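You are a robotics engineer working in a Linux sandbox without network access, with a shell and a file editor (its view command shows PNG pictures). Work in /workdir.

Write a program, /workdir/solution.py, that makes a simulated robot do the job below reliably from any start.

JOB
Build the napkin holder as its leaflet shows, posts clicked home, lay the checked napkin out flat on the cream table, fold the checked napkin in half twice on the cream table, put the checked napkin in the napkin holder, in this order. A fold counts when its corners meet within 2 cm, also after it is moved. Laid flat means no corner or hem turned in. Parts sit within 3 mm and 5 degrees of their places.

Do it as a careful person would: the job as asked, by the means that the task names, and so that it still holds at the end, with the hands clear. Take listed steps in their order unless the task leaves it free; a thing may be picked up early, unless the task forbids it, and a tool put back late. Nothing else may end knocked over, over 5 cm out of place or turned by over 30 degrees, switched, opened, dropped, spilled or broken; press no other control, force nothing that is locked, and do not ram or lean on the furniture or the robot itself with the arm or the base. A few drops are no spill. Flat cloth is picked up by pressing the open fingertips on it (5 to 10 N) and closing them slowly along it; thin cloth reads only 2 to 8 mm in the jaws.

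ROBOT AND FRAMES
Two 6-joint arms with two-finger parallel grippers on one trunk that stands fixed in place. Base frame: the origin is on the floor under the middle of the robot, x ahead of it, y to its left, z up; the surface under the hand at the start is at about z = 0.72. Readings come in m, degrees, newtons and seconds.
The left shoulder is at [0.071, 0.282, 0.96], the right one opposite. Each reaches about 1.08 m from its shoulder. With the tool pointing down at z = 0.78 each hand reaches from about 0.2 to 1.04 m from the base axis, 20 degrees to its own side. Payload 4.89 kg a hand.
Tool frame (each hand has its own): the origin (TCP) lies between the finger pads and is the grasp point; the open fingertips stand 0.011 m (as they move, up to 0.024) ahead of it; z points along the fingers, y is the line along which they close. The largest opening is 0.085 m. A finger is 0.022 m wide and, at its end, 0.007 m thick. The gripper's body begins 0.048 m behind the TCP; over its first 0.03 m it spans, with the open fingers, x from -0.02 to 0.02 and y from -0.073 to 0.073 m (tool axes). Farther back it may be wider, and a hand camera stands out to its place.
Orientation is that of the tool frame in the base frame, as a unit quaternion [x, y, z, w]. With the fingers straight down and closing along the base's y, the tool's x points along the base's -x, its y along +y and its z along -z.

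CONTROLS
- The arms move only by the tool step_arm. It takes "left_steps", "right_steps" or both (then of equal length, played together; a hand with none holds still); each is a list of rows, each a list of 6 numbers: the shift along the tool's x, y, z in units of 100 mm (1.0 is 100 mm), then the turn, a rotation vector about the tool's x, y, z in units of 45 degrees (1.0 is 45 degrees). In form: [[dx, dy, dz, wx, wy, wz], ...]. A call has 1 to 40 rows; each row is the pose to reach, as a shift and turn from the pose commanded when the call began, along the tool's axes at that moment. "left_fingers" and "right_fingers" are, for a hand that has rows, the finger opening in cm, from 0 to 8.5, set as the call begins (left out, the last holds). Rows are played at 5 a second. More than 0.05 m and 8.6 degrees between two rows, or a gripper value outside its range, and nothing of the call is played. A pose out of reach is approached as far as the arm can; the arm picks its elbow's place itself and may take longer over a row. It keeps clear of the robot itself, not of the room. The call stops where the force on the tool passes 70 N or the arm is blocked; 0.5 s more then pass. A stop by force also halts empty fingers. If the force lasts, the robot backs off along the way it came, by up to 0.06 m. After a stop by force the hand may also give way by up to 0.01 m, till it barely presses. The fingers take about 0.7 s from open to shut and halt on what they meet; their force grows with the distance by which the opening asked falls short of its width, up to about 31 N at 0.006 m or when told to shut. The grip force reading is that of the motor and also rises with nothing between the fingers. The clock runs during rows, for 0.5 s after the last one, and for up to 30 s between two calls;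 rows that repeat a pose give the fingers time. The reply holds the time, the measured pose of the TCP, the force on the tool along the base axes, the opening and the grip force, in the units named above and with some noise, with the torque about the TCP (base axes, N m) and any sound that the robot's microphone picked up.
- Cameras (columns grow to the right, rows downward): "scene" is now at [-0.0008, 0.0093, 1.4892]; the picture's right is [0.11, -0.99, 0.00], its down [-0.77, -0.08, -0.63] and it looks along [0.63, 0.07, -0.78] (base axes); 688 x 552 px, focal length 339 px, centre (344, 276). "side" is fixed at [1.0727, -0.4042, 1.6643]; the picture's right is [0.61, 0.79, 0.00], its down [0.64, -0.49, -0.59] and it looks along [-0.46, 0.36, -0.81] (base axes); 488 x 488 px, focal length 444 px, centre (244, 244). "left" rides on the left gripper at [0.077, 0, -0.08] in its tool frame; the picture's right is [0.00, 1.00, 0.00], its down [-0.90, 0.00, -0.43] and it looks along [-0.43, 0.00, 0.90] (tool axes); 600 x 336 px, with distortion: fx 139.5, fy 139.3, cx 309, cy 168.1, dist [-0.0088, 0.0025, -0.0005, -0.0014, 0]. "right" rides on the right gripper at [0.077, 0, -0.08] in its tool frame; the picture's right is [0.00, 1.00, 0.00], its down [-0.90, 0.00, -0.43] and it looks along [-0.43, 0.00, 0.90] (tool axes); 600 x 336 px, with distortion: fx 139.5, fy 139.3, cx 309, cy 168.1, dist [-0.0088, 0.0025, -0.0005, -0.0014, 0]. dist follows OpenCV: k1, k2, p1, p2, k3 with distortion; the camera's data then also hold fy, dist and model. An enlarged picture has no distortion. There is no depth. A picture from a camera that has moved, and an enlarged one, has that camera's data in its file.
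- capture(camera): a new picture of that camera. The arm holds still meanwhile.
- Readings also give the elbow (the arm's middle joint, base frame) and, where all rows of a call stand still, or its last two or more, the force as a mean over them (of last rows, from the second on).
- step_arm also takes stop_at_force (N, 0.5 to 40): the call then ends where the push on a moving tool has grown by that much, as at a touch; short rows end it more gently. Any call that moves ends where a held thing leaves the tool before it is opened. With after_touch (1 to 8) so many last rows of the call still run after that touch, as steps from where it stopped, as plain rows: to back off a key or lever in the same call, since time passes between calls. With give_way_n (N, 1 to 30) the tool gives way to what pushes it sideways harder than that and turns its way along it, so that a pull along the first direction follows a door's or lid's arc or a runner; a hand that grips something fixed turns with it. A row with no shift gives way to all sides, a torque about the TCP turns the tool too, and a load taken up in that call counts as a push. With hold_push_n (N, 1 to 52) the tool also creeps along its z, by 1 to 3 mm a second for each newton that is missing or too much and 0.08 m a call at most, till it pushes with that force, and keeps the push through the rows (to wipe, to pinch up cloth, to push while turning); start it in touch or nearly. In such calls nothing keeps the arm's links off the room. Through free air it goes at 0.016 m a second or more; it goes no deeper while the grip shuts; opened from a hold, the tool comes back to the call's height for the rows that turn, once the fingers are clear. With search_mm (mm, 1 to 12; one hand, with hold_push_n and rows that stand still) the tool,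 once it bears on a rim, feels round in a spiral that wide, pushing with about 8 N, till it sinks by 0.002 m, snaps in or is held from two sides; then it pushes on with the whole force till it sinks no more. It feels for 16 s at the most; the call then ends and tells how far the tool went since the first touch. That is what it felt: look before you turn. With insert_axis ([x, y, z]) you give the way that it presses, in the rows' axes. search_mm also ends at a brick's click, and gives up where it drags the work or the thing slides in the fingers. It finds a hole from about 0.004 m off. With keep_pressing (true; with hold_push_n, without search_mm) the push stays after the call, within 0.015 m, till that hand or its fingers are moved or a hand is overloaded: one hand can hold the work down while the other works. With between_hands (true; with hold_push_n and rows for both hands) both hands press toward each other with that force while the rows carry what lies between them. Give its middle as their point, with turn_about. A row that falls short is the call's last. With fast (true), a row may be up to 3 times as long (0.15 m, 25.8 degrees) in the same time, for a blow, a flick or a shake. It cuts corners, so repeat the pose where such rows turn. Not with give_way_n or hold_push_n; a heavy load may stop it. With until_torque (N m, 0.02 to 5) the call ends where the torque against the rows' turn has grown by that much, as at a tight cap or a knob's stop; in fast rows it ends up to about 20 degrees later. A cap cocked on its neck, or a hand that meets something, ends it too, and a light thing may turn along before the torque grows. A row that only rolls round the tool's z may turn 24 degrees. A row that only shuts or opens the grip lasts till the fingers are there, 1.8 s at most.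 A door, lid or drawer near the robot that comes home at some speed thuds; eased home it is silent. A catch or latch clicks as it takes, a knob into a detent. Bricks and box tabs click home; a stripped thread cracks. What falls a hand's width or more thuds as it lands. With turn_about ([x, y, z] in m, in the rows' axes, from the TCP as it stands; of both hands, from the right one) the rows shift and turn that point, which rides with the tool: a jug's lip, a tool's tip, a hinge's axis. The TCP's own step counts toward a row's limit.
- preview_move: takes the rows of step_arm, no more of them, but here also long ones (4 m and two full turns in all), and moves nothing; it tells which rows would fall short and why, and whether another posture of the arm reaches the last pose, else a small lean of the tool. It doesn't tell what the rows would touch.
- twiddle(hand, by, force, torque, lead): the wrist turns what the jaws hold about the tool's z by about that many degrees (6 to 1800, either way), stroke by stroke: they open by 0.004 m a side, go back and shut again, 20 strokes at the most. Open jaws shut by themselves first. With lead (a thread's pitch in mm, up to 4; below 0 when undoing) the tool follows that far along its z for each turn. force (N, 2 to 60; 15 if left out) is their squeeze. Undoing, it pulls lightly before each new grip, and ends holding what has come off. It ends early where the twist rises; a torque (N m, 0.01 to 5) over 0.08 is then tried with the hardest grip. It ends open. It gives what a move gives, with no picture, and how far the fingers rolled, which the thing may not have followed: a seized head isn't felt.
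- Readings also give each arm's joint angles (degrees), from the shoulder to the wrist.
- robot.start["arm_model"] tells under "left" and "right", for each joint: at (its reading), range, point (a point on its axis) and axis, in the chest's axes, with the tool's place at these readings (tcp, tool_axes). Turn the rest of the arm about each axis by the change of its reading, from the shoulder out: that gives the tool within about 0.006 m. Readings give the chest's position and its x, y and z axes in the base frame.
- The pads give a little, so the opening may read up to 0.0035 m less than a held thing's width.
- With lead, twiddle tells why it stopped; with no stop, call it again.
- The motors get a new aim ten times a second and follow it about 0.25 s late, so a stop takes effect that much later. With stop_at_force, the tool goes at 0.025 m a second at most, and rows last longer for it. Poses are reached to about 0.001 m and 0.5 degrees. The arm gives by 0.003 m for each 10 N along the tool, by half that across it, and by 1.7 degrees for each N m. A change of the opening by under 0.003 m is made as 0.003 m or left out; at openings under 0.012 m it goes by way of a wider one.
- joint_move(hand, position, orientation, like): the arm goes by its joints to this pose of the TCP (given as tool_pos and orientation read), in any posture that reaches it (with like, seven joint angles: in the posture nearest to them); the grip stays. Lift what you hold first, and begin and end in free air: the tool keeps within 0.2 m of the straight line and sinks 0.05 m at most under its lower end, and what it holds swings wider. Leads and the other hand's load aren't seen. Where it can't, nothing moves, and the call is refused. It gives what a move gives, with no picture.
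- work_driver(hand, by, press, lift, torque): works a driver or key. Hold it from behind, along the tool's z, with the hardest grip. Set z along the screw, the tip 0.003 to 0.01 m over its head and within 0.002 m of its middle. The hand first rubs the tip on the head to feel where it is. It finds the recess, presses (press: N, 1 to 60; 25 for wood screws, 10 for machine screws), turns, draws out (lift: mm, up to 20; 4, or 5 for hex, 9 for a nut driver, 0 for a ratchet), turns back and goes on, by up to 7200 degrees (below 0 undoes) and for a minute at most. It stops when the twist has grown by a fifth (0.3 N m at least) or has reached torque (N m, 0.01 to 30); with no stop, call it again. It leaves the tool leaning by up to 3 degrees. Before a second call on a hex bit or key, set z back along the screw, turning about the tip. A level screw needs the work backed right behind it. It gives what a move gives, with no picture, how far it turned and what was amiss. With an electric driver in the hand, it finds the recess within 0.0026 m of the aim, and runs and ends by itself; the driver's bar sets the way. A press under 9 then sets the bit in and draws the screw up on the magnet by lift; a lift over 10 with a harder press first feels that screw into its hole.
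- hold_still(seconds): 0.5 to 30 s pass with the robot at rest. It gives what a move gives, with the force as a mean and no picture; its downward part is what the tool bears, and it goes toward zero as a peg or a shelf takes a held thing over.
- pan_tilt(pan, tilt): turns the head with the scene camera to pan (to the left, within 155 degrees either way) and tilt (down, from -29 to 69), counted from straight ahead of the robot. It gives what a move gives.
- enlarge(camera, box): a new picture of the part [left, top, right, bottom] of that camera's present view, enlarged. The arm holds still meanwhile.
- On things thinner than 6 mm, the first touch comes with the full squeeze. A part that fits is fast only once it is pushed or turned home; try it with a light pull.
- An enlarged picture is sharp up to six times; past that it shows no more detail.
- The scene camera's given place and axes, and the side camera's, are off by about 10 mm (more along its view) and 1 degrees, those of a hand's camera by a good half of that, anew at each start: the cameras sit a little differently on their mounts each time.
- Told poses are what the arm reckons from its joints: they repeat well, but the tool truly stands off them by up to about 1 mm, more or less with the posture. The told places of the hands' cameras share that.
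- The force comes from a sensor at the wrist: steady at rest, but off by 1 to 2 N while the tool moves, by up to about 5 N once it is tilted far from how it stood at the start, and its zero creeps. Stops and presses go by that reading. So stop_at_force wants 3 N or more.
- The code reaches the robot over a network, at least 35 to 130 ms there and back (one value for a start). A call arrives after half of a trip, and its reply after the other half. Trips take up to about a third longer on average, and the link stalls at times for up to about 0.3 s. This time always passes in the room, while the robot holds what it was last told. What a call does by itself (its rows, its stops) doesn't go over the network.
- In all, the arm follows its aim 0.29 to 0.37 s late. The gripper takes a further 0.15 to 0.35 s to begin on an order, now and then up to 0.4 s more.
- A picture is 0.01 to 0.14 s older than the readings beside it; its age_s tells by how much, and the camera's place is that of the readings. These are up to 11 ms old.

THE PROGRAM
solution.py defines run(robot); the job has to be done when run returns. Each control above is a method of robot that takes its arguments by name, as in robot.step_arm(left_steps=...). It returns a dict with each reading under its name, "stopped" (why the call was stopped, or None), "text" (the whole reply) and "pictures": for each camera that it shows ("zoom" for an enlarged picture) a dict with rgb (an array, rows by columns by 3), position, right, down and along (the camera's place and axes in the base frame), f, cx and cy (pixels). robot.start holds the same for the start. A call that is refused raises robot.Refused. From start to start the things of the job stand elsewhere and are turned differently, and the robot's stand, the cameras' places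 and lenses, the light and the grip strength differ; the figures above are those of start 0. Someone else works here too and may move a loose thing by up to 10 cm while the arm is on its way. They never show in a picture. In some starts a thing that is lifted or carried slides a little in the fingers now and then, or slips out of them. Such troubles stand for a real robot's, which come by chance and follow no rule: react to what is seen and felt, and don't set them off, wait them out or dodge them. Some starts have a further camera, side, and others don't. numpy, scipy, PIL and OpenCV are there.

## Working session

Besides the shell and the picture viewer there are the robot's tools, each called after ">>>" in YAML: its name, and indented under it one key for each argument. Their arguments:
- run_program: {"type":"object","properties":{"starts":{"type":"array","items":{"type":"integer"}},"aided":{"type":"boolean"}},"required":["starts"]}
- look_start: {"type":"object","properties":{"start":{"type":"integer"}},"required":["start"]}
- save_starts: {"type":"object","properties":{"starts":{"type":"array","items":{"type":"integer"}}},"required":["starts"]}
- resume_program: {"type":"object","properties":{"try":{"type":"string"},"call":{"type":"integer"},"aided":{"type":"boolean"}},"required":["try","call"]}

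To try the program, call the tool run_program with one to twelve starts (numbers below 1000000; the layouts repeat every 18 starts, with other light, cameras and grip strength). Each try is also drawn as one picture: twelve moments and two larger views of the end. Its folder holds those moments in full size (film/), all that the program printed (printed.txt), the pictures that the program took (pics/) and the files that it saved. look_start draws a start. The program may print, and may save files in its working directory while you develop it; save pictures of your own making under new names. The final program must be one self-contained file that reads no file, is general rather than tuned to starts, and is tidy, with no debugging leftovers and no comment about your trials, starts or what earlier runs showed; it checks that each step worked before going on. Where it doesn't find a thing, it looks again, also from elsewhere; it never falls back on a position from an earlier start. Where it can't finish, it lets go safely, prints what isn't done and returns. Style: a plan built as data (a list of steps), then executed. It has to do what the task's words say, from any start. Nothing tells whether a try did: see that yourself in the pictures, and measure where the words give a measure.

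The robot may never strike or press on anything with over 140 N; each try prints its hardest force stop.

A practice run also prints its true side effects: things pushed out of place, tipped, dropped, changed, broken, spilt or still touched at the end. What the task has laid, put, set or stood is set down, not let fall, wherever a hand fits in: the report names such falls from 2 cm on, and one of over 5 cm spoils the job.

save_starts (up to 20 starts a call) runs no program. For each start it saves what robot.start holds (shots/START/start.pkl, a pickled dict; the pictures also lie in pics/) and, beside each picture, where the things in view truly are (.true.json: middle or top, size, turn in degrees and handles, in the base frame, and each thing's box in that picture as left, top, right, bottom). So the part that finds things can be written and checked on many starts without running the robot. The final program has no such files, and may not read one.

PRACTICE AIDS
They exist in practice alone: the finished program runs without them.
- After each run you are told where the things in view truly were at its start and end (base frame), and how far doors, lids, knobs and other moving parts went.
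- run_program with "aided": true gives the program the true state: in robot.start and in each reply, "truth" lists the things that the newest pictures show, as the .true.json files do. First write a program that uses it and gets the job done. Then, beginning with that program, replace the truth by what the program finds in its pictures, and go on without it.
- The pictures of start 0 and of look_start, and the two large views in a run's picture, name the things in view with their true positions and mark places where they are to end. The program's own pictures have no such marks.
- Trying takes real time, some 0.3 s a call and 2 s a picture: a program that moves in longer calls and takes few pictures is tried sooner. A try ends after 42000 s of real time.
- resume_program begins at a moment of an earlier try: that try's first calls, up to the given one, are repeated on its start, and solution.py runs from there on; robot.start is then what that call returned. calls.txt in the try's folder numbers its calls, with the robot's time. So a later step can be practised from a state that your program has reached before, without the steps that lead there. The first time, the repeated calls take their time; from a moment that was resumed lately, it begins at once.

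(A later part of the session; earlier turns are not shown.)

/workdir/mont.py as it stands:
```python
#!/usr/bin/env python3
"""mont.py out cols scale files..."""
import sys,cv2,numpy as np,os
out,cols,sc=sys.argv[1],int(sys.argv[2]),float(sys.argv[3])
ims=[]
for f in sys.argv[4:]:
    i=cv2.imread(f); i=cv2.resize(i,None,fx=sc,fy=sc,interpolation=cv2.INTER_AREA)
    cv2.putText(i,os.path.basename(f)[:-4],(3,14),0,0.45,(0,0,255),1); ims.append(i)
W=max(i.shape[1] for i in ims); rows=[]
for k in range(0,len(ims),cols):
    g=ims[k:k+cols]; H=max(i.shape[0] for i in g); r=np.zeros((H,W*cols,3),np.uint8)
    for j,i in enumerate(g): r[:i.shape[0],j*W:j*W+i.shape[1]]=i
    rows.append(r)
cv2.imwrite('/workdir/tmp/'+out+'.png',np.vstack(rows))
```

View /workdir/tmp/out.png

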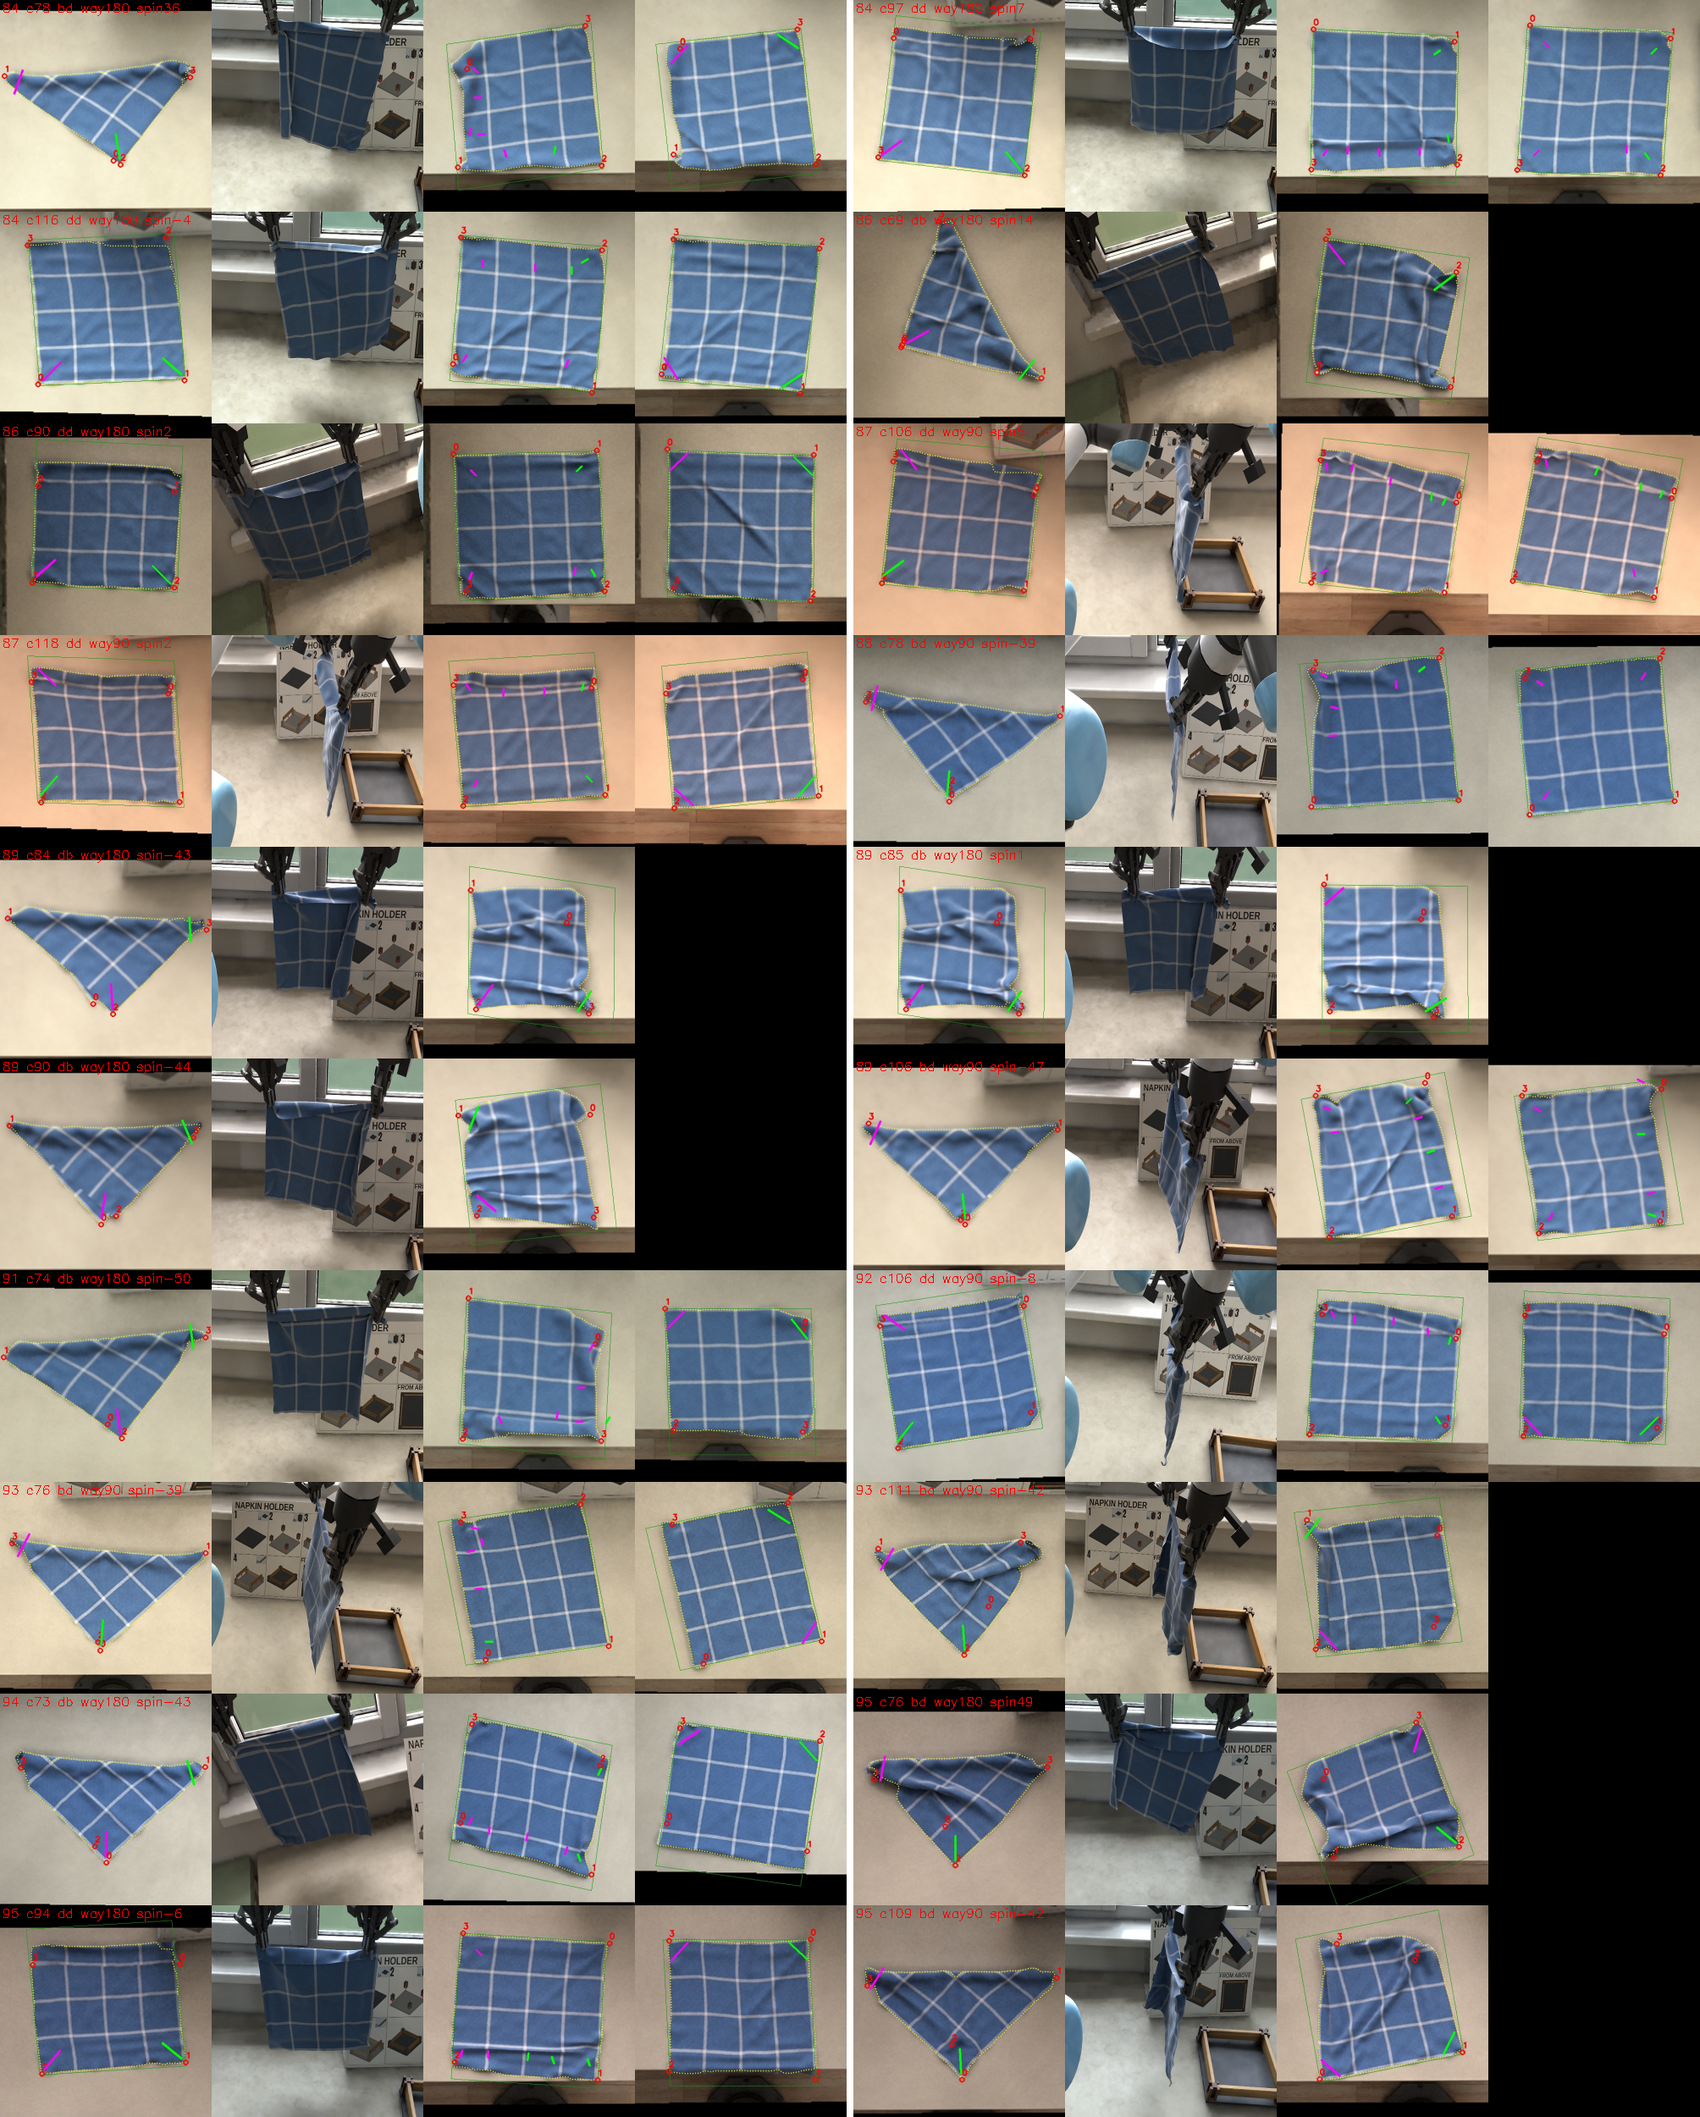

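```bash
cd /workdir; tail -22 runs/062_start88/log.txt | cut -c1-210; echo; grep -n -A32 "cloth 80 " runs/062_start91/log.txt | cut -c1-250; cat src/bench.py | sed -n 1,215p
```

```text
#432 t=811.0 real=1383 step_arm {'left_steps': 12, 'left_fingers': 8.5} | l [0.6769, 0.2346, 1.0981] F[0.6, 0.4, 0.0] o=0.0842 g=0.0 
#433 t=811.0 real=1384 enlarge {'camera': 'left', 'box': [193, 0, 428, 184]} 
   >> cloth 80 #433 a=0.987 box=0.334x0.333 gap=0.013 open=0.96 top=0.733  d=[330, 326, 309, 310, 462, 439] z=[6, 5, 1, 1]
   >> sweep [('l', [0.799, 0.418], -34, 28)]
#434 t=813.6 real=1386 step_arm {'left_steps': 7, 'left_fingers': 1.4000000000000001} | l [0.7973, 0.4178, 0.8472] F[0.9, 1.4, 0.2] o=0.0144 g=0.1 
#435 t=815.2 real=1387 step_arm {'left_steps': 4} | l [0.7996, 0.4187, 0.7706] F[0.9, 2.2, 0.0] o=0.0144 g=0.0 
#436 t=816.9 real=1389 step_arm {'stop_at_force': 6, 'left_steps': 5} | l [0.7981, 0.4176, 0.7482] F[0.9, 1.8, 0.1] o=0.0144 g=0.1 
#437 t=818.3 real=1393 step_arm {'hold_push_n': 6, 'left_steps': 4} | l [0.8004, 0.4174, 0.7469] F[-0.3, 2.3, 3.7] o=0.0144 g=0.1 
#438 t=821.4 real=1402 step_arm {'hold_push_n': 6, 'left_steps': 12, 'left_fingers': 8.4} | l [0.8245, 0.4421, 0.7354] F[-0.1, 0.5, 5.3] o=0.085 g=1.3 
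#439 t=822.8 real=1405 step_arm {'left_steps': 4} | l [0.824, 0.4427, 0.8131] F[0.3, 1.6, -0.3] o=0.0842 g=0.0 
   >> sweep [('l', [0.815, 0.167], 55, 40)]
#440 t=826.1 real=1408 step_arm {'left_steps': 13, 'left_fingers': 1.4000000000000001} | l [0.8138, 0.1671, 0.8467] F[0.9, 2.7, 2.2] o=0.014 g=0.0 
#441 t=827.7 real=1409 step_arm {'left_steps': 4} | l [0.8144, 0.1675, 0.77] F[0.7, 3.6, 2.0] o=0.014 g=0.1 
#442 t=829.4 real=1413 step_arm {'stop_at_force': 6, 'left_steps': 5} | l [0.8146, 0.1675, 0.747] F[1.3, 3.6, 2.3] o=0.014 g=0.1 
#443 t=830.8 real=1417 step_arm {'hold_push_n': 6, 'left_steps': 4} | l [0.817, 0.1699, 0.7462] F[-0.2, 1.2, 7.2] o=0.014 g=0.0 
#444 t=834.5 real=1430 step_arm {'hold_push_n': 6, 'left_steps': 12, 'left_fingers': 8.4} | l [0.8515, 0.1584, 0.7346] F[0.2, 4.1, 9.4] o=0.0857 g=2.8 
#445 t=835.9 real=1433 step_arm {'left_steps': 4} | l [0.8514, 0.1597, 0.8107] F[1.6, 3.3, 1.7] o=0.0842 g=0.0 
   >> sweep [('l', [0.552, 0.4], 50, 0)]
   >> TROUBLE no free way for the left hand
#446 t=837.4 real=1434 step_arm {'left_steps': 4} | l [0.8366, 0.1387, 0.8807] F[1.5, 3.8, 1.8] o=0.0842 g=0.1 
   >> TROUBLE no free way for the left hand
   >> TROUBLE no free way for the left hand

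734:   >> cloth 80 #471 a=0.443 box=0.445x0.206 open=0.44 top=0.74  d=[292, 295, 309, 285, 444, 14] z=[11, 1, 5, 2]
735-   >> round [('l', [0.811, 0.198], 36, 0), ('r', [0.603, 0.163], 50, 15)]
736-   >> plan sq 2.98 2.57   bd push 3 spin -7 way 90 run 0.09 [0.7294 0.1702]
737-#472 t=964.9 real=1606 step_arm {'left_steps': 8, 'left_fingers': 5.0} | l [0.8094, 0.3176, 0.8808] F[1.2, 0.0, 0.4] o=0.0499 g=0.0 
738-#473 t=970.1 real=1609 step_arm {'right_steps': 18, 'right_fingers': 4.0} | r [0.6036, 0.0424, 0.8827] F[0.2, -1.0, 0.1] o=0.0403 g=0.0 
739-#474 t=972.0 real=1611 step_arm {'left_steps': 5, 'right_steps': 5} | l [0.8111, 0.1984, 0.8406] F[1.3, 0.8, 0.5] o=0.0499 g=0.1 | r [0.6026, 0.1622, 0.8438] F[0.1, -0.7, -0.1] o=0.0403 g=0.0 
740-#475 t=973.5 real=1612 step_arm {'left_steps': 4, 'right_steps': 4} | l [0.8121, 0.1987, 0.7657] F[0.6, 0.6, 0.6] o=0.0499 g=0.2 | r [0.603, 0.1626, 0.77] F[-0.1, -0.8, -0.1] o=0.0403 g=0.1 
741-#476 t=976.1 real=1619 step_arm {'stop_at_force': 6, 'left_steps': 5, 'right_steps': 5} | l [0.811, 0.1978, 0.7433] F[1.4, 0.2, 1.2] o=0.0499 g=0.1 | r [0.6029, 0.1639, 0.7466] F[0.1, -0.4, 0.1] o=0.0408 g=0.0 
742-#477 t=977.6 real=1624 step_arm {'hold_push_n': 3, 'left_steps': 4, 'right_steps': 4} | l [0.811, 0.1976, 0.741] F[0.5, 0.6, 2.1] o=0.0499 g=0.1 | r [0.6031, 0.1638, 0.7461] F[-0.6, -1.1, 3.8] o=0.0408 g=0.5 
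743-#478 t=982.5 real=1652 step_arm {'hold_push_n': 3, 'left_steps': 21, 'left_fingers': 0.8, 'right_steps': 21, 'right_fingers': 0.8} | l [0.81, 0.1975, 0.7448] F[0.5, 0.6, 3.4] o=0.0083 g=3.4 | r [0.6174, 0.1514, 0.7476] F[-1.1, -0.1, 2.4] o=0.0073
744-#479 t=984.8 real=1668 step_arm {'left_steps': 5, 'left_fingers': 0.0, 'right_steps': 5, 'right_fingers': 0.0} | l [0.8108, 0.1974, 0.7463] F[0.7, 0.9, 1.1] o=0.0029 g=20.2 | r [0.6174, 0.1514, 0.7475] F[-0.7, -0.6, 2.5] o=0.0029 g=24.1 
745-   >> pinch [(0.0029, 20.2), (0.0029, 24.1)]
746-#480 t=988.8 real=1692 step_arm {'left_steps': 15, 'right_steps': 15} | l [0.8135, -0.0725, 1.121] F[0.2, 0.3, 0.8] o=0.0029 g=19.9 | r [0.6346, -0.0965, 1.121] F[-0.4, 0.0, -0.4] o=0.0029 g=24.3 
747-#481 t=990.7 real=1703 step_arm {'stop_at_force': 3, 'left_steps': 7, 'right_steps': 7} | l [0.8342, -0.0709, 1.1211] F[-1.2, 0.1, 0.7] o=0.0029 g=20.1 | r [0.6143, -0.0984, 1.1213] F[2.5, -0.5, -0.6] o=0.0029 g=23.9 stopped in row 7 (right hand)
748-   >> span 0.182 0.223
749-#482 t=990.7 real=1704 enlarge {'camera': 'side', 'box': [92, 74, 371, 353]} 
750-#483 t=990.7 real=1705 enlarge {'camera': 'scene', 'box': [293, 137, 513, 314]} 
751-#484 t=995.5 real=1734 step_arm {'left_steps': 20, 'right_steps': 20} | l [0.8367, 0.3159, 0.7497] F[0.2, 1.0, 0.8] o=0.0029 g=19.7 | r [0.6172, 0.2946, 0.7531] F[0.6, -0.6, -0.1] o=0.0029 g=23.9 
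752-#485 t=995.5 real=1734 enlarge {'camera': 'left', 'box': [195, 90, 425, 280]} 
753-   >> laid o 0.0029 [[860, 304, 25], [596, 293, 1], [559, 26, 1], [601, 306, 1]] d [265, 270, 283, 260, 410, 14] tool [[-15, -22, 5]]
754-#486 t=995.5 real=1735 enlarge {'camera': 'right', 'box': [195, 90, 425, 280]} 
755-   >> laid o 0.0029 [[860, 304, 25], [596, 293, 1], [559, 26, 1], [601, 306, 1]] d [265, 270, 283, 260, 410, 14] tool [[24, 13, 27], [12, 19, 30]]
756-#487 t=997.3 real=1746 step_arm {'hold_push_n': 6, 'left_steps': 5, 'right_steps': 5} | l [0.8363, 0.3156, 0.7451] F[0.6, 0.5, 3.5] o=0.0029 g=19.8 | r [0.6193, 0.2966, 0.7475] F[-0.7, -1.7, 5.5] o=0.0029 g=23.9 
757-#488 t=1000.4 real=1759 step_arm {'hold_push_n': 6, 'left_steps': 12, 'left_fingers': 7.000000000000001, 'right_steps': 12, 'right_fingers': 7.000000000000001} | l [0.8221, 0.3427, 0.7367] F[-0.2, -0.2, 5.4] o=0.0707 g=1.9 | r [0.5959, 0.3243, 0.
758-#489 t=1001.9 real=1764 step_arm {'left_steps': 4, 'right_steps': 4} | l [0.8217, 0.3428, 0.8136] F[1.0, 0.2, 0.1] o=0.0705 g=0.1 | r [0.59, 0.3185, 0.8146] F[0.0, -0.8, -0.8] o=0.0699 g=0.0 
759-#490 t=1003.6 real=1771 step_arm {'left_steps': 5, 'right_steps': 5} | l [0.7614, 0.4284, 0.8137] F[1.1, -0.1, 0.6] o=0.0705 g=0.2 | r [0.555, 0.1896, 0.8151] F[-0.1, -0.3, 0.1] o=0.0699 g=0.1 
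760-#491 t=1008.7 real=1785 step_arm {'right_steps': 22} | r [0.3316, -0.7493, 1.0829] F[0.5, 0.6, 0.3] o=0.0705 g=0.0 
761-#492 t=1011.2 real=1787 step_arm {'left_steps': 9, 'left_fingers': 8.5} | l [0.7746, 0.1708, 1.0996] F[1.3, 0.2, 0.7] o=0.0853 g=0.1 
762-#493 t=1011.2 real=1788 enlarge {'camera': 'left', 'box': [195, 0, 420, 185]} 
763-   >> pic 81 no napkin
764-#494 t=1014.2 real=1790 step_arm {'left_steps': 11, 'left_fingers': 8.5} | l [0.7301, 0.0724, 1.1391] F[1.2, 1.2, 0.2] o=0.0853 g=0.1 
765-#495 t=1014.2 real=1790 enlarge {'camera': 'left', 'box': [199, 0, 422, 185]} 
766-   >> pic 82 no napkin


# ---------------------------------------------------------------- the work place and the ways through it

def block(middle, half, axes=None):
    return pose(middle, axes), np.asarray(half, float)


def block_of(shape, frame):
    return frame @ pose(shape.middle), shape.half


def room_around(balls, blocks):
    """The least distance between balls, rows of (middle, radius), and blocks."""
    frames, halves = np.array([b[0] for b in blocks]), np.array([b[1] for b in blocks])
    beyond = np.abs((balls[:, :3] - frames[:, None, :3, 3]) @ frames[:, :3, :3]) - halves[:, None]
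    return float((np.linalg.norm(np.maximum(beyond, 0), axis=2) + np.minimum(beyond.max(2), 0) - balls[:, 3]).min())


@functools.cache
def hand_balls(opening):
    """Balls that fill the hand and its camera; the larger ones are oversized to keep them farther off."""
    tip, y = tip_reach(opening), opening / 2
    half = [(x, y + 0.0035, tip - z, 0.0035) for x in (-0.008, 0, 0.008) for z in (0.003, 0.011)]
    half += [(x, y + 0.007, tip - z, 0.007) for x in (-0.004, 0.004) for z in (0.021, 0.033)]
    half += [(0, y + 0.016, tip - 0.052, 0.016), (0, 0.045 + opening / 8, -0.064, 0.024), (0, 0.015, -0.068, 0.024)]
    middle = [(0, 0, -0.105, 0.048), (0, 0, -0.15, 0.052), (0, 0, -0.2, 0.055), (0.083, 0, -0.09, 0.027)]
    return np.array(half + [(x, -y, z, r) for x, y, z, r in half] + middle)


class Part:
    def __init__(self, shape, frame):
        self.shape, self.frame = shape, frame

    @property
    def place(self):
        return self.frame[:3, 3]


class Load:
    """A part in a hand: `frame` is its frame in the tool's, `origin` where it was taken from."""

    def __init__(self, part, hand, grip, place):
        self.shape, self.origin, self.hand, self.grip = part.shape, part.frame, hand, grip
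        self.frame = pose(place * (1, 0, 1), grip.frame[:3, :3].T)

    def tool(self, frame):
        """The tool pose that puts the part in that frame."""
        return frame @ np.linalg.inv(self.frame)


class Bench:
    """What is known of the table and the things on it; moves the hands past them."""

    def __init__(self, robot):
        self.rig = Rig(robot)
        self.eyes = {hand: Eye(self.rig, hand) for hand in HANDS}
        self.holder = self.table = self.heap = self.load = None
        self.back, self.back_end = 2.0, 2.0
        self.spot = self.napkin = self.seen = self.trail = None
        self.hems, self.pinches, self.rounds, self.missed = [], [], [], []
        self.fitted, self.loose, self.clicked = {}, [], set()

    def things(self, skip=None):
        """The plate and the parts, as (shape, frame)."""
        if self.holder is None:
            return []
        return ([(PLATE, self.holder)] + [(shape, self.holder @ SEATS[seat]) for seat, shape in self.fitted.items()]
                + [(part.shape, part.frame) for part in self.loose if part is not skip])

    def fixtures(self):
        """The table, the robot's stand and trunk, and whatever stands behind the work and beside the table."""
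        lean = turn((0, 1, 0), 30)
        blocks = [block((1, 0, TABLE - 1), (2, 2, 1)), block((-0.1, 0, 0.4), (0.28, 0.7, 0.4)), block((-0.2, 0, 0.5), (0.25, 0.06, 1)),
                  block(vec(self.back, self.back_end - 2, TABLE) + lean[:, 0], (1, 2, 0.33), lean)]
        if self.table is not None:
            (near, _, _), (far, left, _) = self.table.min(0), self.table.max(0)
            blocks += [block((near + 1, left + 1.12, TABLE), (1, 1, 0.2)), block((far + 1.01, 0, TABLE + 1.11), (1, 3, 1))]
        return blocks

    def blocks(self, skip=None):
        """All that the hands have to miss: the fixtures and the things."""
        blocks = self.fixtures()
        blocks += [block_of(SLAB if shape is PLATE else shape, frame) for shape, frame in self.things(skip)]
        if self.holder is not None:
            blocks += [(self.holder @ pose(peg), vec(0.004, 0.004, 0.009)) for peg in PEGS]
        return blocks + ([] if self.heap is None else [self.heap])

    def carries(self, hand):
        return self.load is not None and self.load.hand == hand

    def room(self, hand, tool, opening, blocks, loaded=False):
        """The least distance of hand and wrist from the blocks; below 0 also where the arm can't take the pose."""
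        arm = self.rig.arms[hand]
        if arm.margin(tool) < 4:
            return -1.0
        balls = hand_balls(round(opening, 3)).copy()
        if loaded and self.carries(hand):
            balls = np.r_[balls, np.insert(apply(self.load.frame, self.load.shape.hull), 3, 0.009, axis=1)]
        balls[:, :3] = apply(tool, balls[:, :3])
        other_arm = block(arm.root * (1, -1, 1) + (0.09, 0, 0.24), (0.13, 0.14, 0.35))
        return room_around(np.r_[balls, np.c_[arm.solve(tool)[1][2:], np.full(3, 0.075)]], blocks + [other_arm])

    def passable(self, hand, stops, blocks):
        for begin, end in zip(stops, stops[1:]):
            between, angle = self.rig.arms[hand].line(begin, end)
            count = 2 + int(max(norm(end[:3, 3] - begin[:3, 3]) / 0.025, angle / 8))
            if min(self.room(hand, between(k / count), 0.06, blocks, True) for k in range(1, count)) < 0:
                return False
        return True

    def ways(self, hand, here, goal):
        """The stops between two poses, by ever higher ways; a part is carried low where it can be."""
        arm = self.rig.arms[hand]
        if self.carries(hand):
            yield [here, shifted(goal, UP * (here - goal)[2, 3])]
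            yield [here, goal]
        for height in (0.83, 0.92, 1.05):
            first, last = (shifted(frame, UP * max(0, height - frame[2, 3])) for frame in (here, goal))
            yield [first, last]
            out = direction(heading((first + last)[:3, 3] - 2 * arm.root))
            yield [first, pose(at_height(arm.root + out * 0.5, height + 0.05), facing((arm.yaw(first) + arm.yaw(last)) / 2)), last]

    def travel(self, hand, goal, fingers=None, speed=0.24):
        """Up, across and down to the goal, by the lowest way that is free."""
        here, blocks = self.rig.tool(hand), self.blocks()
        stops = next((stops for stops in self.ways(hand, here, goal) if self.passable(hand, stops, blocks)), None)
        if stops is None:
            raise Trouble(f"no free way for the {hand} hand")
        stops = [b for a, b in zip([here] + stops, stops + [goal]) if not np.allclose(a, b)]
        reply = self.rig.move(hand, *stops or [goal], fingers=fingers, speed=speed)
        if reply["stopped"] or norm(self.rig.place(hand) - goal[:3, 3]) > 0.01:
            raise Trouble(f"the {hand} hand did not get there: {reply['stopped']}")

    def park(self, hand):
        spot = vec(0.33, SIDES[hand] * 0.75, 1.08)
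        if norm(self.rig.place(hand) - spot) > 0.05:
            self.travel(hand, pose(spot, facing(SIDES[hand] * 20)))

    def take_over(self, hand):
        """Get the other arm out of this one's way."""
        self.park(other(hand))

    def viewpoint(self, hand, target, distance, yaw=0.0):
        """A pose from which the hand's camera sees the target from as straight above as the arm allows."""
        out, blocks = heading(target - self.rig.arms[hand].root), self.blocks()
        for lean in (-10, 0, 10, 20, 30, 40, 50):
            tool = self.eyes[hand].aim(target, distance, turn(direction(out - 90), lean) @ facing(yaw))
            if self.room(hand, tool, 0.085, blocks) > 0.02:
                return tool
        return None

    def view(self, hand, points, distance, yaw=0.0):
        """Go and look at the points from above."""
        tool = self.viewpoint(hand, np.mean(points, axis=0), distance, yaw)
        if tool is None:
            raise Trouble(f"the {hand} hand's camera can't get there")
        self.take_over(hand)
        self.travel(hand, tool, fingers=0.085)
        return self.eyes[hand].look(points)

    def nearer_hand(self, place):
        return min(HANDS, key=lambda hand: abs(norm(at_height(place - self.rig.arms[hand].root, 0)) - 0.5))

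    def supports(self, middle, half, cell):
        """Points of a grid about `middle` on the table or on the plate."""
        places = Plan(middle, half, cell).grid().reshape(-1, 3)
        places = places[inside(self.table, places) > -0.01]
        on_plate = np.abs(apply(np.linalg.inv(self.holder), places)[:, :2]).max(1) < SLAB.half[0]
        places[on_plate, 2] = self.holder[2, 3]
        return places


def apart(bench, tools):
    """The least distance between the two hands and arms in these poses."""
    balls, own = [], hand_balls(0.06)
    for hand, tool in tools.items():
        arm = bench.rig.arms[hand]
        joints = (arm.solve(tool) or (None, np.array([arm.root, apply(tool, -UP * arm.hand)])))[1]
        links = np.linspace(joints[:-1], joints[1:], 5).reshape(-1, 3)
        balls.append(np.r_[np.c_[apply(tool, own[:, :3]), own[:, 3]], np.c_[links, np.full(len(links), 0.072)]])
    first, second = balls[0][:, None], balls[1]
    return (np.linalg.norm((first - second)[..., :3], axis=2) - (first + second)[..., 3]).min()


def touching(point, axes, opening=0.0):
    """The tool pose whose fingertips stand over the point, with their lowest edge at its height."""
    drop = 0.011 * abs(axes[2, 0]) + (opening / 2 + 0.007) * abs(axes[2, 1])
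    return pose(point + UP * drop - axes[:, 2] * tip_reach(opening), axes)


def area(middle, half, height=0.05):
    """The corners of a box that stands on the table."""
    return at_height(middle, TABLE + height / 2) + SIGNS * (half, half, height / 2)


# ---------------------------------------------------------------- grips and regrips

SEATS = {("post", k): pose(PEGS[k] + UP * POST.half[2]) for k in range(4)}
SEATS |= {("slat", k): pose((PEGS[k] + PEGS[(k + 1) % 4]) / 2 + UP * 0.028, turn(UP, 90 * k)) for k in range(4)}
LEFT_SLAT, NEAR_SLAT, RIGHT_SLAT, FAR_SLAT = (("slat", k) for k in range(4))
SYMMETRIES = {POST: [pose((0, 0, 0), turn(UP, 90 * k)) for k in range(4)],
              SLAT: [np.diag([a, b, a * b, 1.0]) for a in (1, -1) for b in (1, -1)]}


class Grip:
    """A tool pose in a part's frame, as deep as the fingertips can go and stay within the part's outline."""

    def __init__(self, shape, closing, angle, shift=0.0, spare=0.003):
        y = np.eye(3)[closing]
        z = turn(y, angle) @ np.eye(3)[3 - closing]
        x, point = np.cross(y, z), vec(shift, 0, 0)
        ahead = np.abs(z) > 0.1
        depth = ((shape.half - spare - point * np.sign(z) - 0.011 * np.abs(x))[ahead] / np.abs(z[ahead])).min()
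        self.frame = pose(point + z * (min(depth, 0.018) - TIP), np.column_stack([x, y, z]))
```

```bash
cd /workdir; cat src/room.py; sed -n '/^class Rig/,$p' src/core.py; cd runs/062_start91; ../../mont.py out 6 0.55 $(ls c*.jpg | head -12)
```

```text
# ---------------------------------------------------------------- a place for the napkin

def bare_cells(view, plan):
    """Where the view shows smooth table or the napkin."""
    maps = colour_maps(view)
    grain = np.hypot(*np.gradient(cv2.GaussianBlur(view.logs[..., 1], (0, 0), 0.8)))
    napkin = ndimage.binary_opening(plan.draw(view, maps["napkin"]) > 0.5, iterations=2)
    smooth = plan.draw(view, maps["table"] * ramp(grain, 0.05, 0.025)) > 0.5
    return ndimage.binary_opening(smooth | ndimage.binary_dilation(napkin, iterations=10), np.ones((13, 13)))


def survey(bench):
    """Find how far the things behind the holder reach; tells how far the holder can slide to the right."""
    holder = bench.holder[:3, 3]
    plan = Plan(holder, 0.9, 0.005)
    places = plan.grid()
    free = on_holder(bench, places, 0.035)
    for y in (-0.35, 0, 0.4):
        view = look_down(bench, at_height(holder + LEFT * y, TABLE), 0.5)
        free |= bare_cells(view, plan)
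        dbg(view, 'map')
    taken = ~ndimage.binary_closing(free, iterations=3) & (inside(bench.table, places) > 0.04)
    taken = places[ndimage.binary_opening(taken, np.ones((5, 5)))] - holder
    behind = taken[(taken[:, 0] > 0.12) & (taken[:, 0] < 0.26) & (np.abs(taken[:, 1]) < 0.45)] + holder
    if len(behind):
        bench.back, bench.back_end = max(bench.back, behind[:, 0].min()), behind[:, 1].max() + 0.02
    beside = taken[(np.abs(taken[:, 0]) < 0.1) & (taken[:, 1] < 0)]
    return min(0.45, -beside[:, 1].max(initial=-1) - SLAB.half[0] - 0.02)


def leeway(points, blocks):
    """How far the points on the table stay from the blocks."""
    return room_around(np.c_[points[:, :2], np.full(len(points), TABLE + 0.01), np.zeros(len(points))], blocks)


def clearance(bench, points, blocks):
    """How far the points on the table stay from its edge and from the blocks."""
    return min(inside(bench.table, points).min(), leeway(points, blocks))


def rim_of(middle, along, length, width):
    """Points round a rectangle whose length lies along that way."""
    spots = np.array([(a, b) for a in (-0.5, 0, 0.5) for b in (-0.5, 0, 0.5)])
    return middle + spots @ (along * length, np.cross(UP, along) * width)


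def strain(bench, spot):
    """How awkward it is for the arms to work on a napkin that is spread out about the spot."""
    total = 0.0
    for hand, side in SIDES.items():
        near, far = (norm(at_height(spot + vec(x, side * SIDE / 2, 0) - bench.rig.arms[hand].root, 0))
                     for x in (-SIDE / 2, SIDE / 2))
        total += (max(0, far - 0.8) / 0.1) ** 2 + (max(0, 0.45 - near) / 0.07) ** 2
    return total + (max(0, 0.57 - spot[0]) / 0.06) ** 2 + (max(0, abs(spot[1]) - 0.05) / 0.12) ** 2


def make_room(bench):
    """Choose a free spot for the napkin that both hands reach, and slide the holder to the right of it."""
    bench.heap = None
    check_holder(bench)
    run, holder, blocks = survey(bench), bench.holder[:3, 3], bench.fixtures()[1:]

    def cost(spot):
        shift = max(0, holder[1] - spot[1] + 0.43)
        spare = clearance(bench, rim_of(spot, AHEAD, SIDE, SIDE + 0.08), blocks)
        if spare < 0.01 or shift > run + 0.07:
            return np.inf
        return strain(bench, spot) + shift + 20 * max(0, shift - run) + 40 * max(0, 0.035 - spare)

    bench.spot = min(Plan(holder, 0.6, 0.015).grid().reshape(-1, 3), key=cost)
    if cost(bench.spot) == np.inf:
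        raise Trouble("there is no room on the table for the napkin")
    shift = min(run, holder[1] - bench.spot[1] + 0.43)
    note('room', bench.spot, 'run', run, 'shift', shift, 'back', bench.back, bench.back_end, 'holder', holder)
    if shift > 0.025:
        pull_holder(bench, RIGHT_SLAT, -LEFT * shift - AHEAD * min(0.03, shift / 4))
class Rig:
    """The robot's calls, in poses of the base frame."""

    def __init__(self, robot):
        self.robot = robot
        self.state, self.snaps = dict(robot.start), 0
        self.arms = {hand: Arm(hand, robot.start) for hand in HANDS}

    def call(self, name, **arguments):
        reply = getattr(self.robot, name)(**arguments)
        self.state.update(reply)
        self.snaps += bool(re.search(r"heard:.*(snap|click)", reply["text"]))
        return reply

    def tool(self, hand):
        return pose(self.state[hand + "_tool_pos"], Rotation.from_quat(self.state[hand + "_orientation"]).as_matrix())

    def place(self, hand):
        return np.array(self.state[hand + "_tool_pos"])

    def force(self, hand):
        return np.array(self.state[hand + "_ft_force"])

    def opening(self, hand):
        return self.state[hand + "_opening"]

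    def rows(self, paths, speed):
        """Cut the hands' paths, which have equally many stops, into rows that they play together."""
        rows = {hand: [] for hand in paths}
        last = {hand: self.tool(hand) for hand in paths}
        for stops in zip(*paths.values()):
            goal = dict(zip(paths, stops))
            lines = {hand: self.arms[hand].line(last[hand], goal[hand]) for hand in paths}
            count = max(max(norm(goal[h][:3, 3] - last[h][:3, 3]) * 5 / speed, lines[h][1] / 8.2) for h in paths)
            count = max(1, int(np.ceil(count - 0.02)))
            for hand in paths:
                rows[hand] += [lines[hand][0](k / count) for k in range(1, count + 1)]
            last = goal
        return rows

    def follow(self, paths, speed=0.24, fingers=None, rest=0, **options):
        """Move along straight pieces at `speed` (m/s); `fingers` is an opening in m."""
        rows = self.rows(paths, speed)
        rows = {hand: frames + frames[-1:] * rest for hand, frames in rows.items()}
        origin = {hand: self.tool(hand) for hand in paths}
        for first in range(0, len(next(iter(rows.values()))), 40):
            arguments = dict(options)
            for hand, frames in rows.items():
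                steps = [np.linalg.inv(origin[hand]) @ frame for frame in frames[first:first + 40]]
                arguments[hand + "_steps"] = [
                    np.r_[s[:3, 3] * 10, Rotation.from_matrix(s[:3, :3]).as_rotvec() * 4 / np.pi].tolist()
                    for s in steps]
                origin[hand] = origin[hand] @ steps[-1]
                if fingers is not None:
                    arguments[hand + "_fingers"] = 100 * float(fingers)
            reply = self.call("step_arm", **arguments)
            # Cloth that only brushes off a finger ends a call too; the opening tells afterwards what is still held.
            parted = re.search(r"row (\d+).*left the tool", reply["stopped"] or "")
            if parted:
                return self.follow({hand: frames[first + int(parted[1]) - 1:] for hand, frames in rows.items()}, speed, fingers, **options)
            if reply["stopped"]:
                break
        return reply

    def move(self, hand, *stops, **options):
        return self.follow({hand: stops}, **options)

    def nudge(self, hand, shift, **options):
        return self.move(hand, shifted(self.tool(hand), shift), **options)

    def stay(self, hands, rows=2, fingers=None, **options):
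        for hand in [hands] if isinstance(hands, str) else hands:
            options[hand + "_steps"] = [[0.0] * 6] * rows
            if fingers is not None:
                options[hand + "_fingers"] = 100 * float(fingers)
        return self.call("step_arm", **options)
```

View /workdir/tmp/out.png

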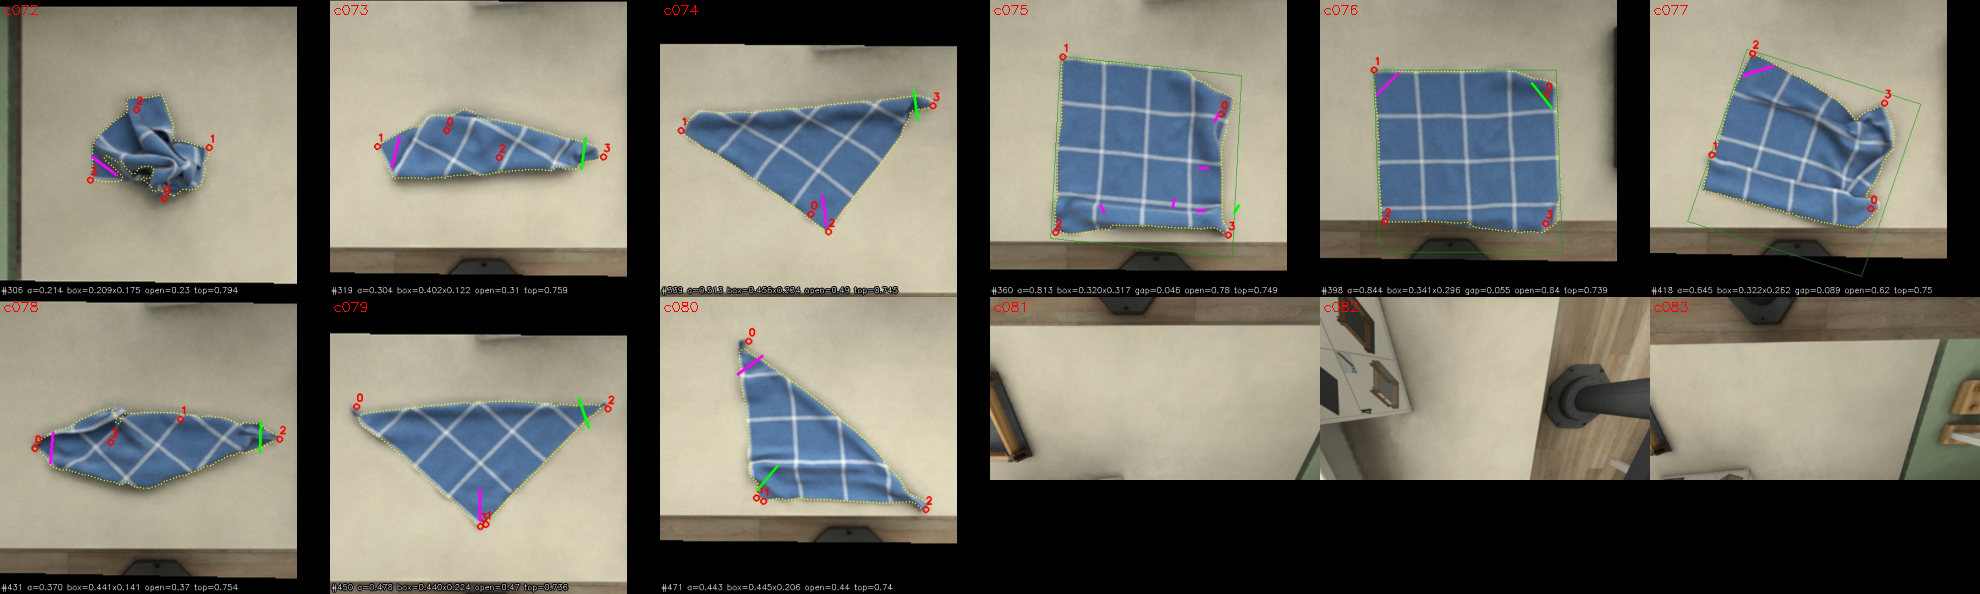

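```bash
cd /workdir; cat tmp/tr.py; cat lib.py | head -40; sed -n '/^class Arm/,/^class Rig/p' src/core.py
```

```text
"planner on recorded states"
import sys; sys.path.insert(0,'/workdir')
import ds,types,time,pickle,cv2
from ds import *
G=load('core','eye','fit','find','outline','bench','build','hands','room','flat'); G['variant']=lambda n,o:o[0]; ds.g.update(G); globals().update(G)
D=sum((dataset(p) for p in sys.argv[1:]),[]); ims=[];L=[]
for name,n,v,c,s in D:
    b=Bench(types.SimpleNamespace(start=pickle.load(open('shots/0/start.pkl','rb'))))
    b.table,b.holder,b.spot,b.trail=s['table'],s['holder'],s['spot'],s['trail']; b.back,b.back_end=s['back']; b.fitted={k:(POST if k[0]=='post' else SLAT) for k in SEATS}
    im,px=ortho(n,v,half=.23,k=1.1); t=time.time()
    for p in c: cv2.circle(im,px(p),3,(255,0,0),-1)
    if n.share>.45: cv2.polylines(im,[np.array([px(p) for p in n.corners])],True,(0,160,0),1)
    if n.share>.8:
        for h in sweeps(b,n): cv2.line(im,px(h.point),px(h.point+h.across*.077),(255,128,0),1)
    try:
        p=best_round(b,n)
        for hand,h in p.grasp.holds.items(): cv2.line(im,px(h.point-h.across*h.bite/2),px(h.point+h.across*h.bite/2),(255,0,255) if hand=='left' else (0,255,0),3)
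        txt=f"{p.grasp.shape.drop} {p.grasp.cost:.1f} {p.cost:.1f} sp{p.spin:.0f} w{heading(p.landing.way):.0f} {'F'*p.grasp.turned}{'S'*p.landing.scraped} a{n.share:.2f} {'FLAT'*int(n.share>.9 and n.flat)}"
    except Trouble: txt='none'
    cv2.putText(im,txt+f' {time.time()-t:.0f}s',(3,im.shape[0]-5),0,0.36,(0,0,0),1)
    ims.append(im);L.append(name[8:])
sheet(ims,7,'out',1,L)
"""dev: load src modules into one namespace"""
import pickle,glob,sys,time
def load(*names):
    g={'__name__':'sol'}
    for n in names: exec(compile(open(f'/workdir/src/{n}.py').read(),n+'.py','exec'),g)
    del g['__name__']
    return g
def sheet(ims,cols,out,sc=1.0,labels=None):
    import cv2,numpy as np
    L=[]
    for k,i in enumerate(ims):
        i=np.nan_to_num(np.asarray(i)).clip(0,255).astype(np.uint8)
        if i.ndim==2: i=np.dstack([i]*3)
        i=cv2.resize(np.ascontiguousarray(i[:,:,::-1]),None,fx=sc,fy=sc,interpolation=cv2.INTER_AREA)
        if labels: cv2.putText(i,str(labels[k]),(3,12),0,0.42,(0,0,255),1)
        L.append(i)
    W=max(i.shape[1] for i in L); rows=[]
    for k in range(0,len(L),cols):
        g=L[k:k+cols]; H=max(i.shape[0] for i in g); r=np.zeros((H,W*cols,3),np.uint8)
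        for j,i in enumerate(g): r[:i.shape[0],j*W:j*W+i.shape[1]]=i
        rows.append(r)
    cv2.imwrite('/workdir/tmp/'+out+'.png',np.vstack(rows))
def survey():
    return {int(f.split('start')[1].split('/')[0]):pickle.load(open(f,'rb')) for f in sorted(glob.glob('/workdir/runs/016_*/data.pkl'))}
def reload_view(g,f):
    "dbg pickle -> View, things"
    v,things=pickle.load(open(f,'rb')); T=v['told']
    w=g['View'](dict(rgb=v['rgb'],position=T[:3,3],right=T[:3,0],down=T[:3,1],along=T[:3,2],f=v['f'],cx=v['centre'][0]+.5,cy=v['centre'][1]+.5),white=v['white'])
    w.frame=v['frame']; w.fingers=[(g['Shape'](b),F) for b,F in v['fingers']]
    kinds={len(g[k].boxes):g[k] for k in('POST','SLAT','PLATE')}
    return w,[(kinds.get(len(b)) or g['Shape'](b),F) for b,F in things]
class Arm:
    """Closed-form inverse kinematics of one arm, elbow up, from the robot's own arm model."""

    def __init__(self, name, start):
        model = start["arm_model"][name]
        points = np.array(model["point"]) + start["chest position"]
        across = unit(model["axis"][1])
        flat = [p - across * (p @ across) for p in points]
        self.mirror = vec(1, -1 if name == "left" else 1, 1)
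        self.root = points[0]
        self.upper, self.fore = norm(flat[3] - flat[1]), norm(flat[4] - flat[3])
        self.side = abs((points[5] - points[0]) @ across)
        self.wrist = abs((points[6] - points[5]) @ unit(model["axis"][5]))
        self.hand = abs((np.array(model["tcp"]) - model["point"][5]) @ unit(model["axis"][6]))
        self.limits = np.delete(np.array(model["range"]), 2, 0)

    def solve(self, frame):
        """Joint angles and the places of shoulder, elbow, forearm's end and two wrist joints."""
        x, z = frame[:3, 0] * self.mirror, frame[:3, 2] * self.mirror
        centre = (frame[:3, 3] - self.root) * self.mirror - z * self.hand
        if np.hypot(*centre[:2]) < self.side + 0.05:
            return None
        pan = heading(centre) - np.degrees(np.arcsin(self.side / np.hypot(*centre[:2])))
        out, across = direction(pan), direction(pan + 90)
        link = unit(np.cross(z, across))
        end = centre - link * self.wrist - across * self.side
        bend = (end @ end - self.upper ** 2 - self.fore ** 2) / (2 * self.upper * self.fore)
        if abs(bend) >= 1:
            return None
        elbow = np.arccos(bend)
        lift = np.arctan2(end @ out, end[2]) - np.arctan2(self.fore * np.sin(elbow), self.upper + self.fore * bend)
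        pitch = np.degrees(lift + elbow) - wrap(np.degrees(np.arctan2(link @ out, link[2])) - 90)
        roll = np.degrees(np.arctan2(np.cross(x, link) @ z, -x @ link))
        angles = vec(pan, np.degrees(lift), np.degrees(elbow), pitch, np.degrees(np.arccos(z @ across)), roll)
        knee = self.upper * (out * np.sin(lift) + UP * np.cos(lift))
        places = np.array([across * self.side, knee, end, end + across * self.side, centre])
        return angles, places * self.mirror + self.root

    def margin(self, frame):
        """Degrees left to the nearest joint limit or singular posture; below 0 if out of reach."""
        solution = self.solve(frame)
        if solution is None:
            return -90.0
        q = solution[0]
        return float(min((q - self.limits[:, 0]).min(), (self.limits[:, 1] - q).min(),
                         q[2] - 10, q[4] - 20, 160 - q[4]))

    def yaw(self, frame):
        """The tool's yaw, counted so that a straight change of it keeps the last joint in range."""
        yaw = swing_and_yaw(frame[:3, :3])[1]
        solution = self.solve(frame)
        rough = heading(frame[:3, 3] - self.root) if solution is None else \
            (solution[0][0] - solution[0][5]) * self.mirror[1]
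        return rough + wrap(yaw - rough)

    def line(self, begin, end):
        """The pose as a function of the share of the way, and the turn in degrees."""
        swings = [swing_and_yaw(f[:3, :3])[0] for f in (begin, end)]
        yaws = [self.yaw(f) for f in (begin, end)]

        def between(s):
            axes = rotation(swings[0] + s * (swings[1] - swings[0])) @ facing(yaws[0] + s * (yaws[1] - yaws[0]))
            return pose(begin[:3, 3] + s * (end[:3, 3] - begin[:3, 3]), axes)

        stops = [between(s)[:3, :3] for s in np.linspace(0, 1, 5)]
        return between, 4 * max(np.degrees(Rotation.from_matrix(a.T @ b).magnitude())
                                for a, b in zip(stops, stops[1:]))


class Rig:
```

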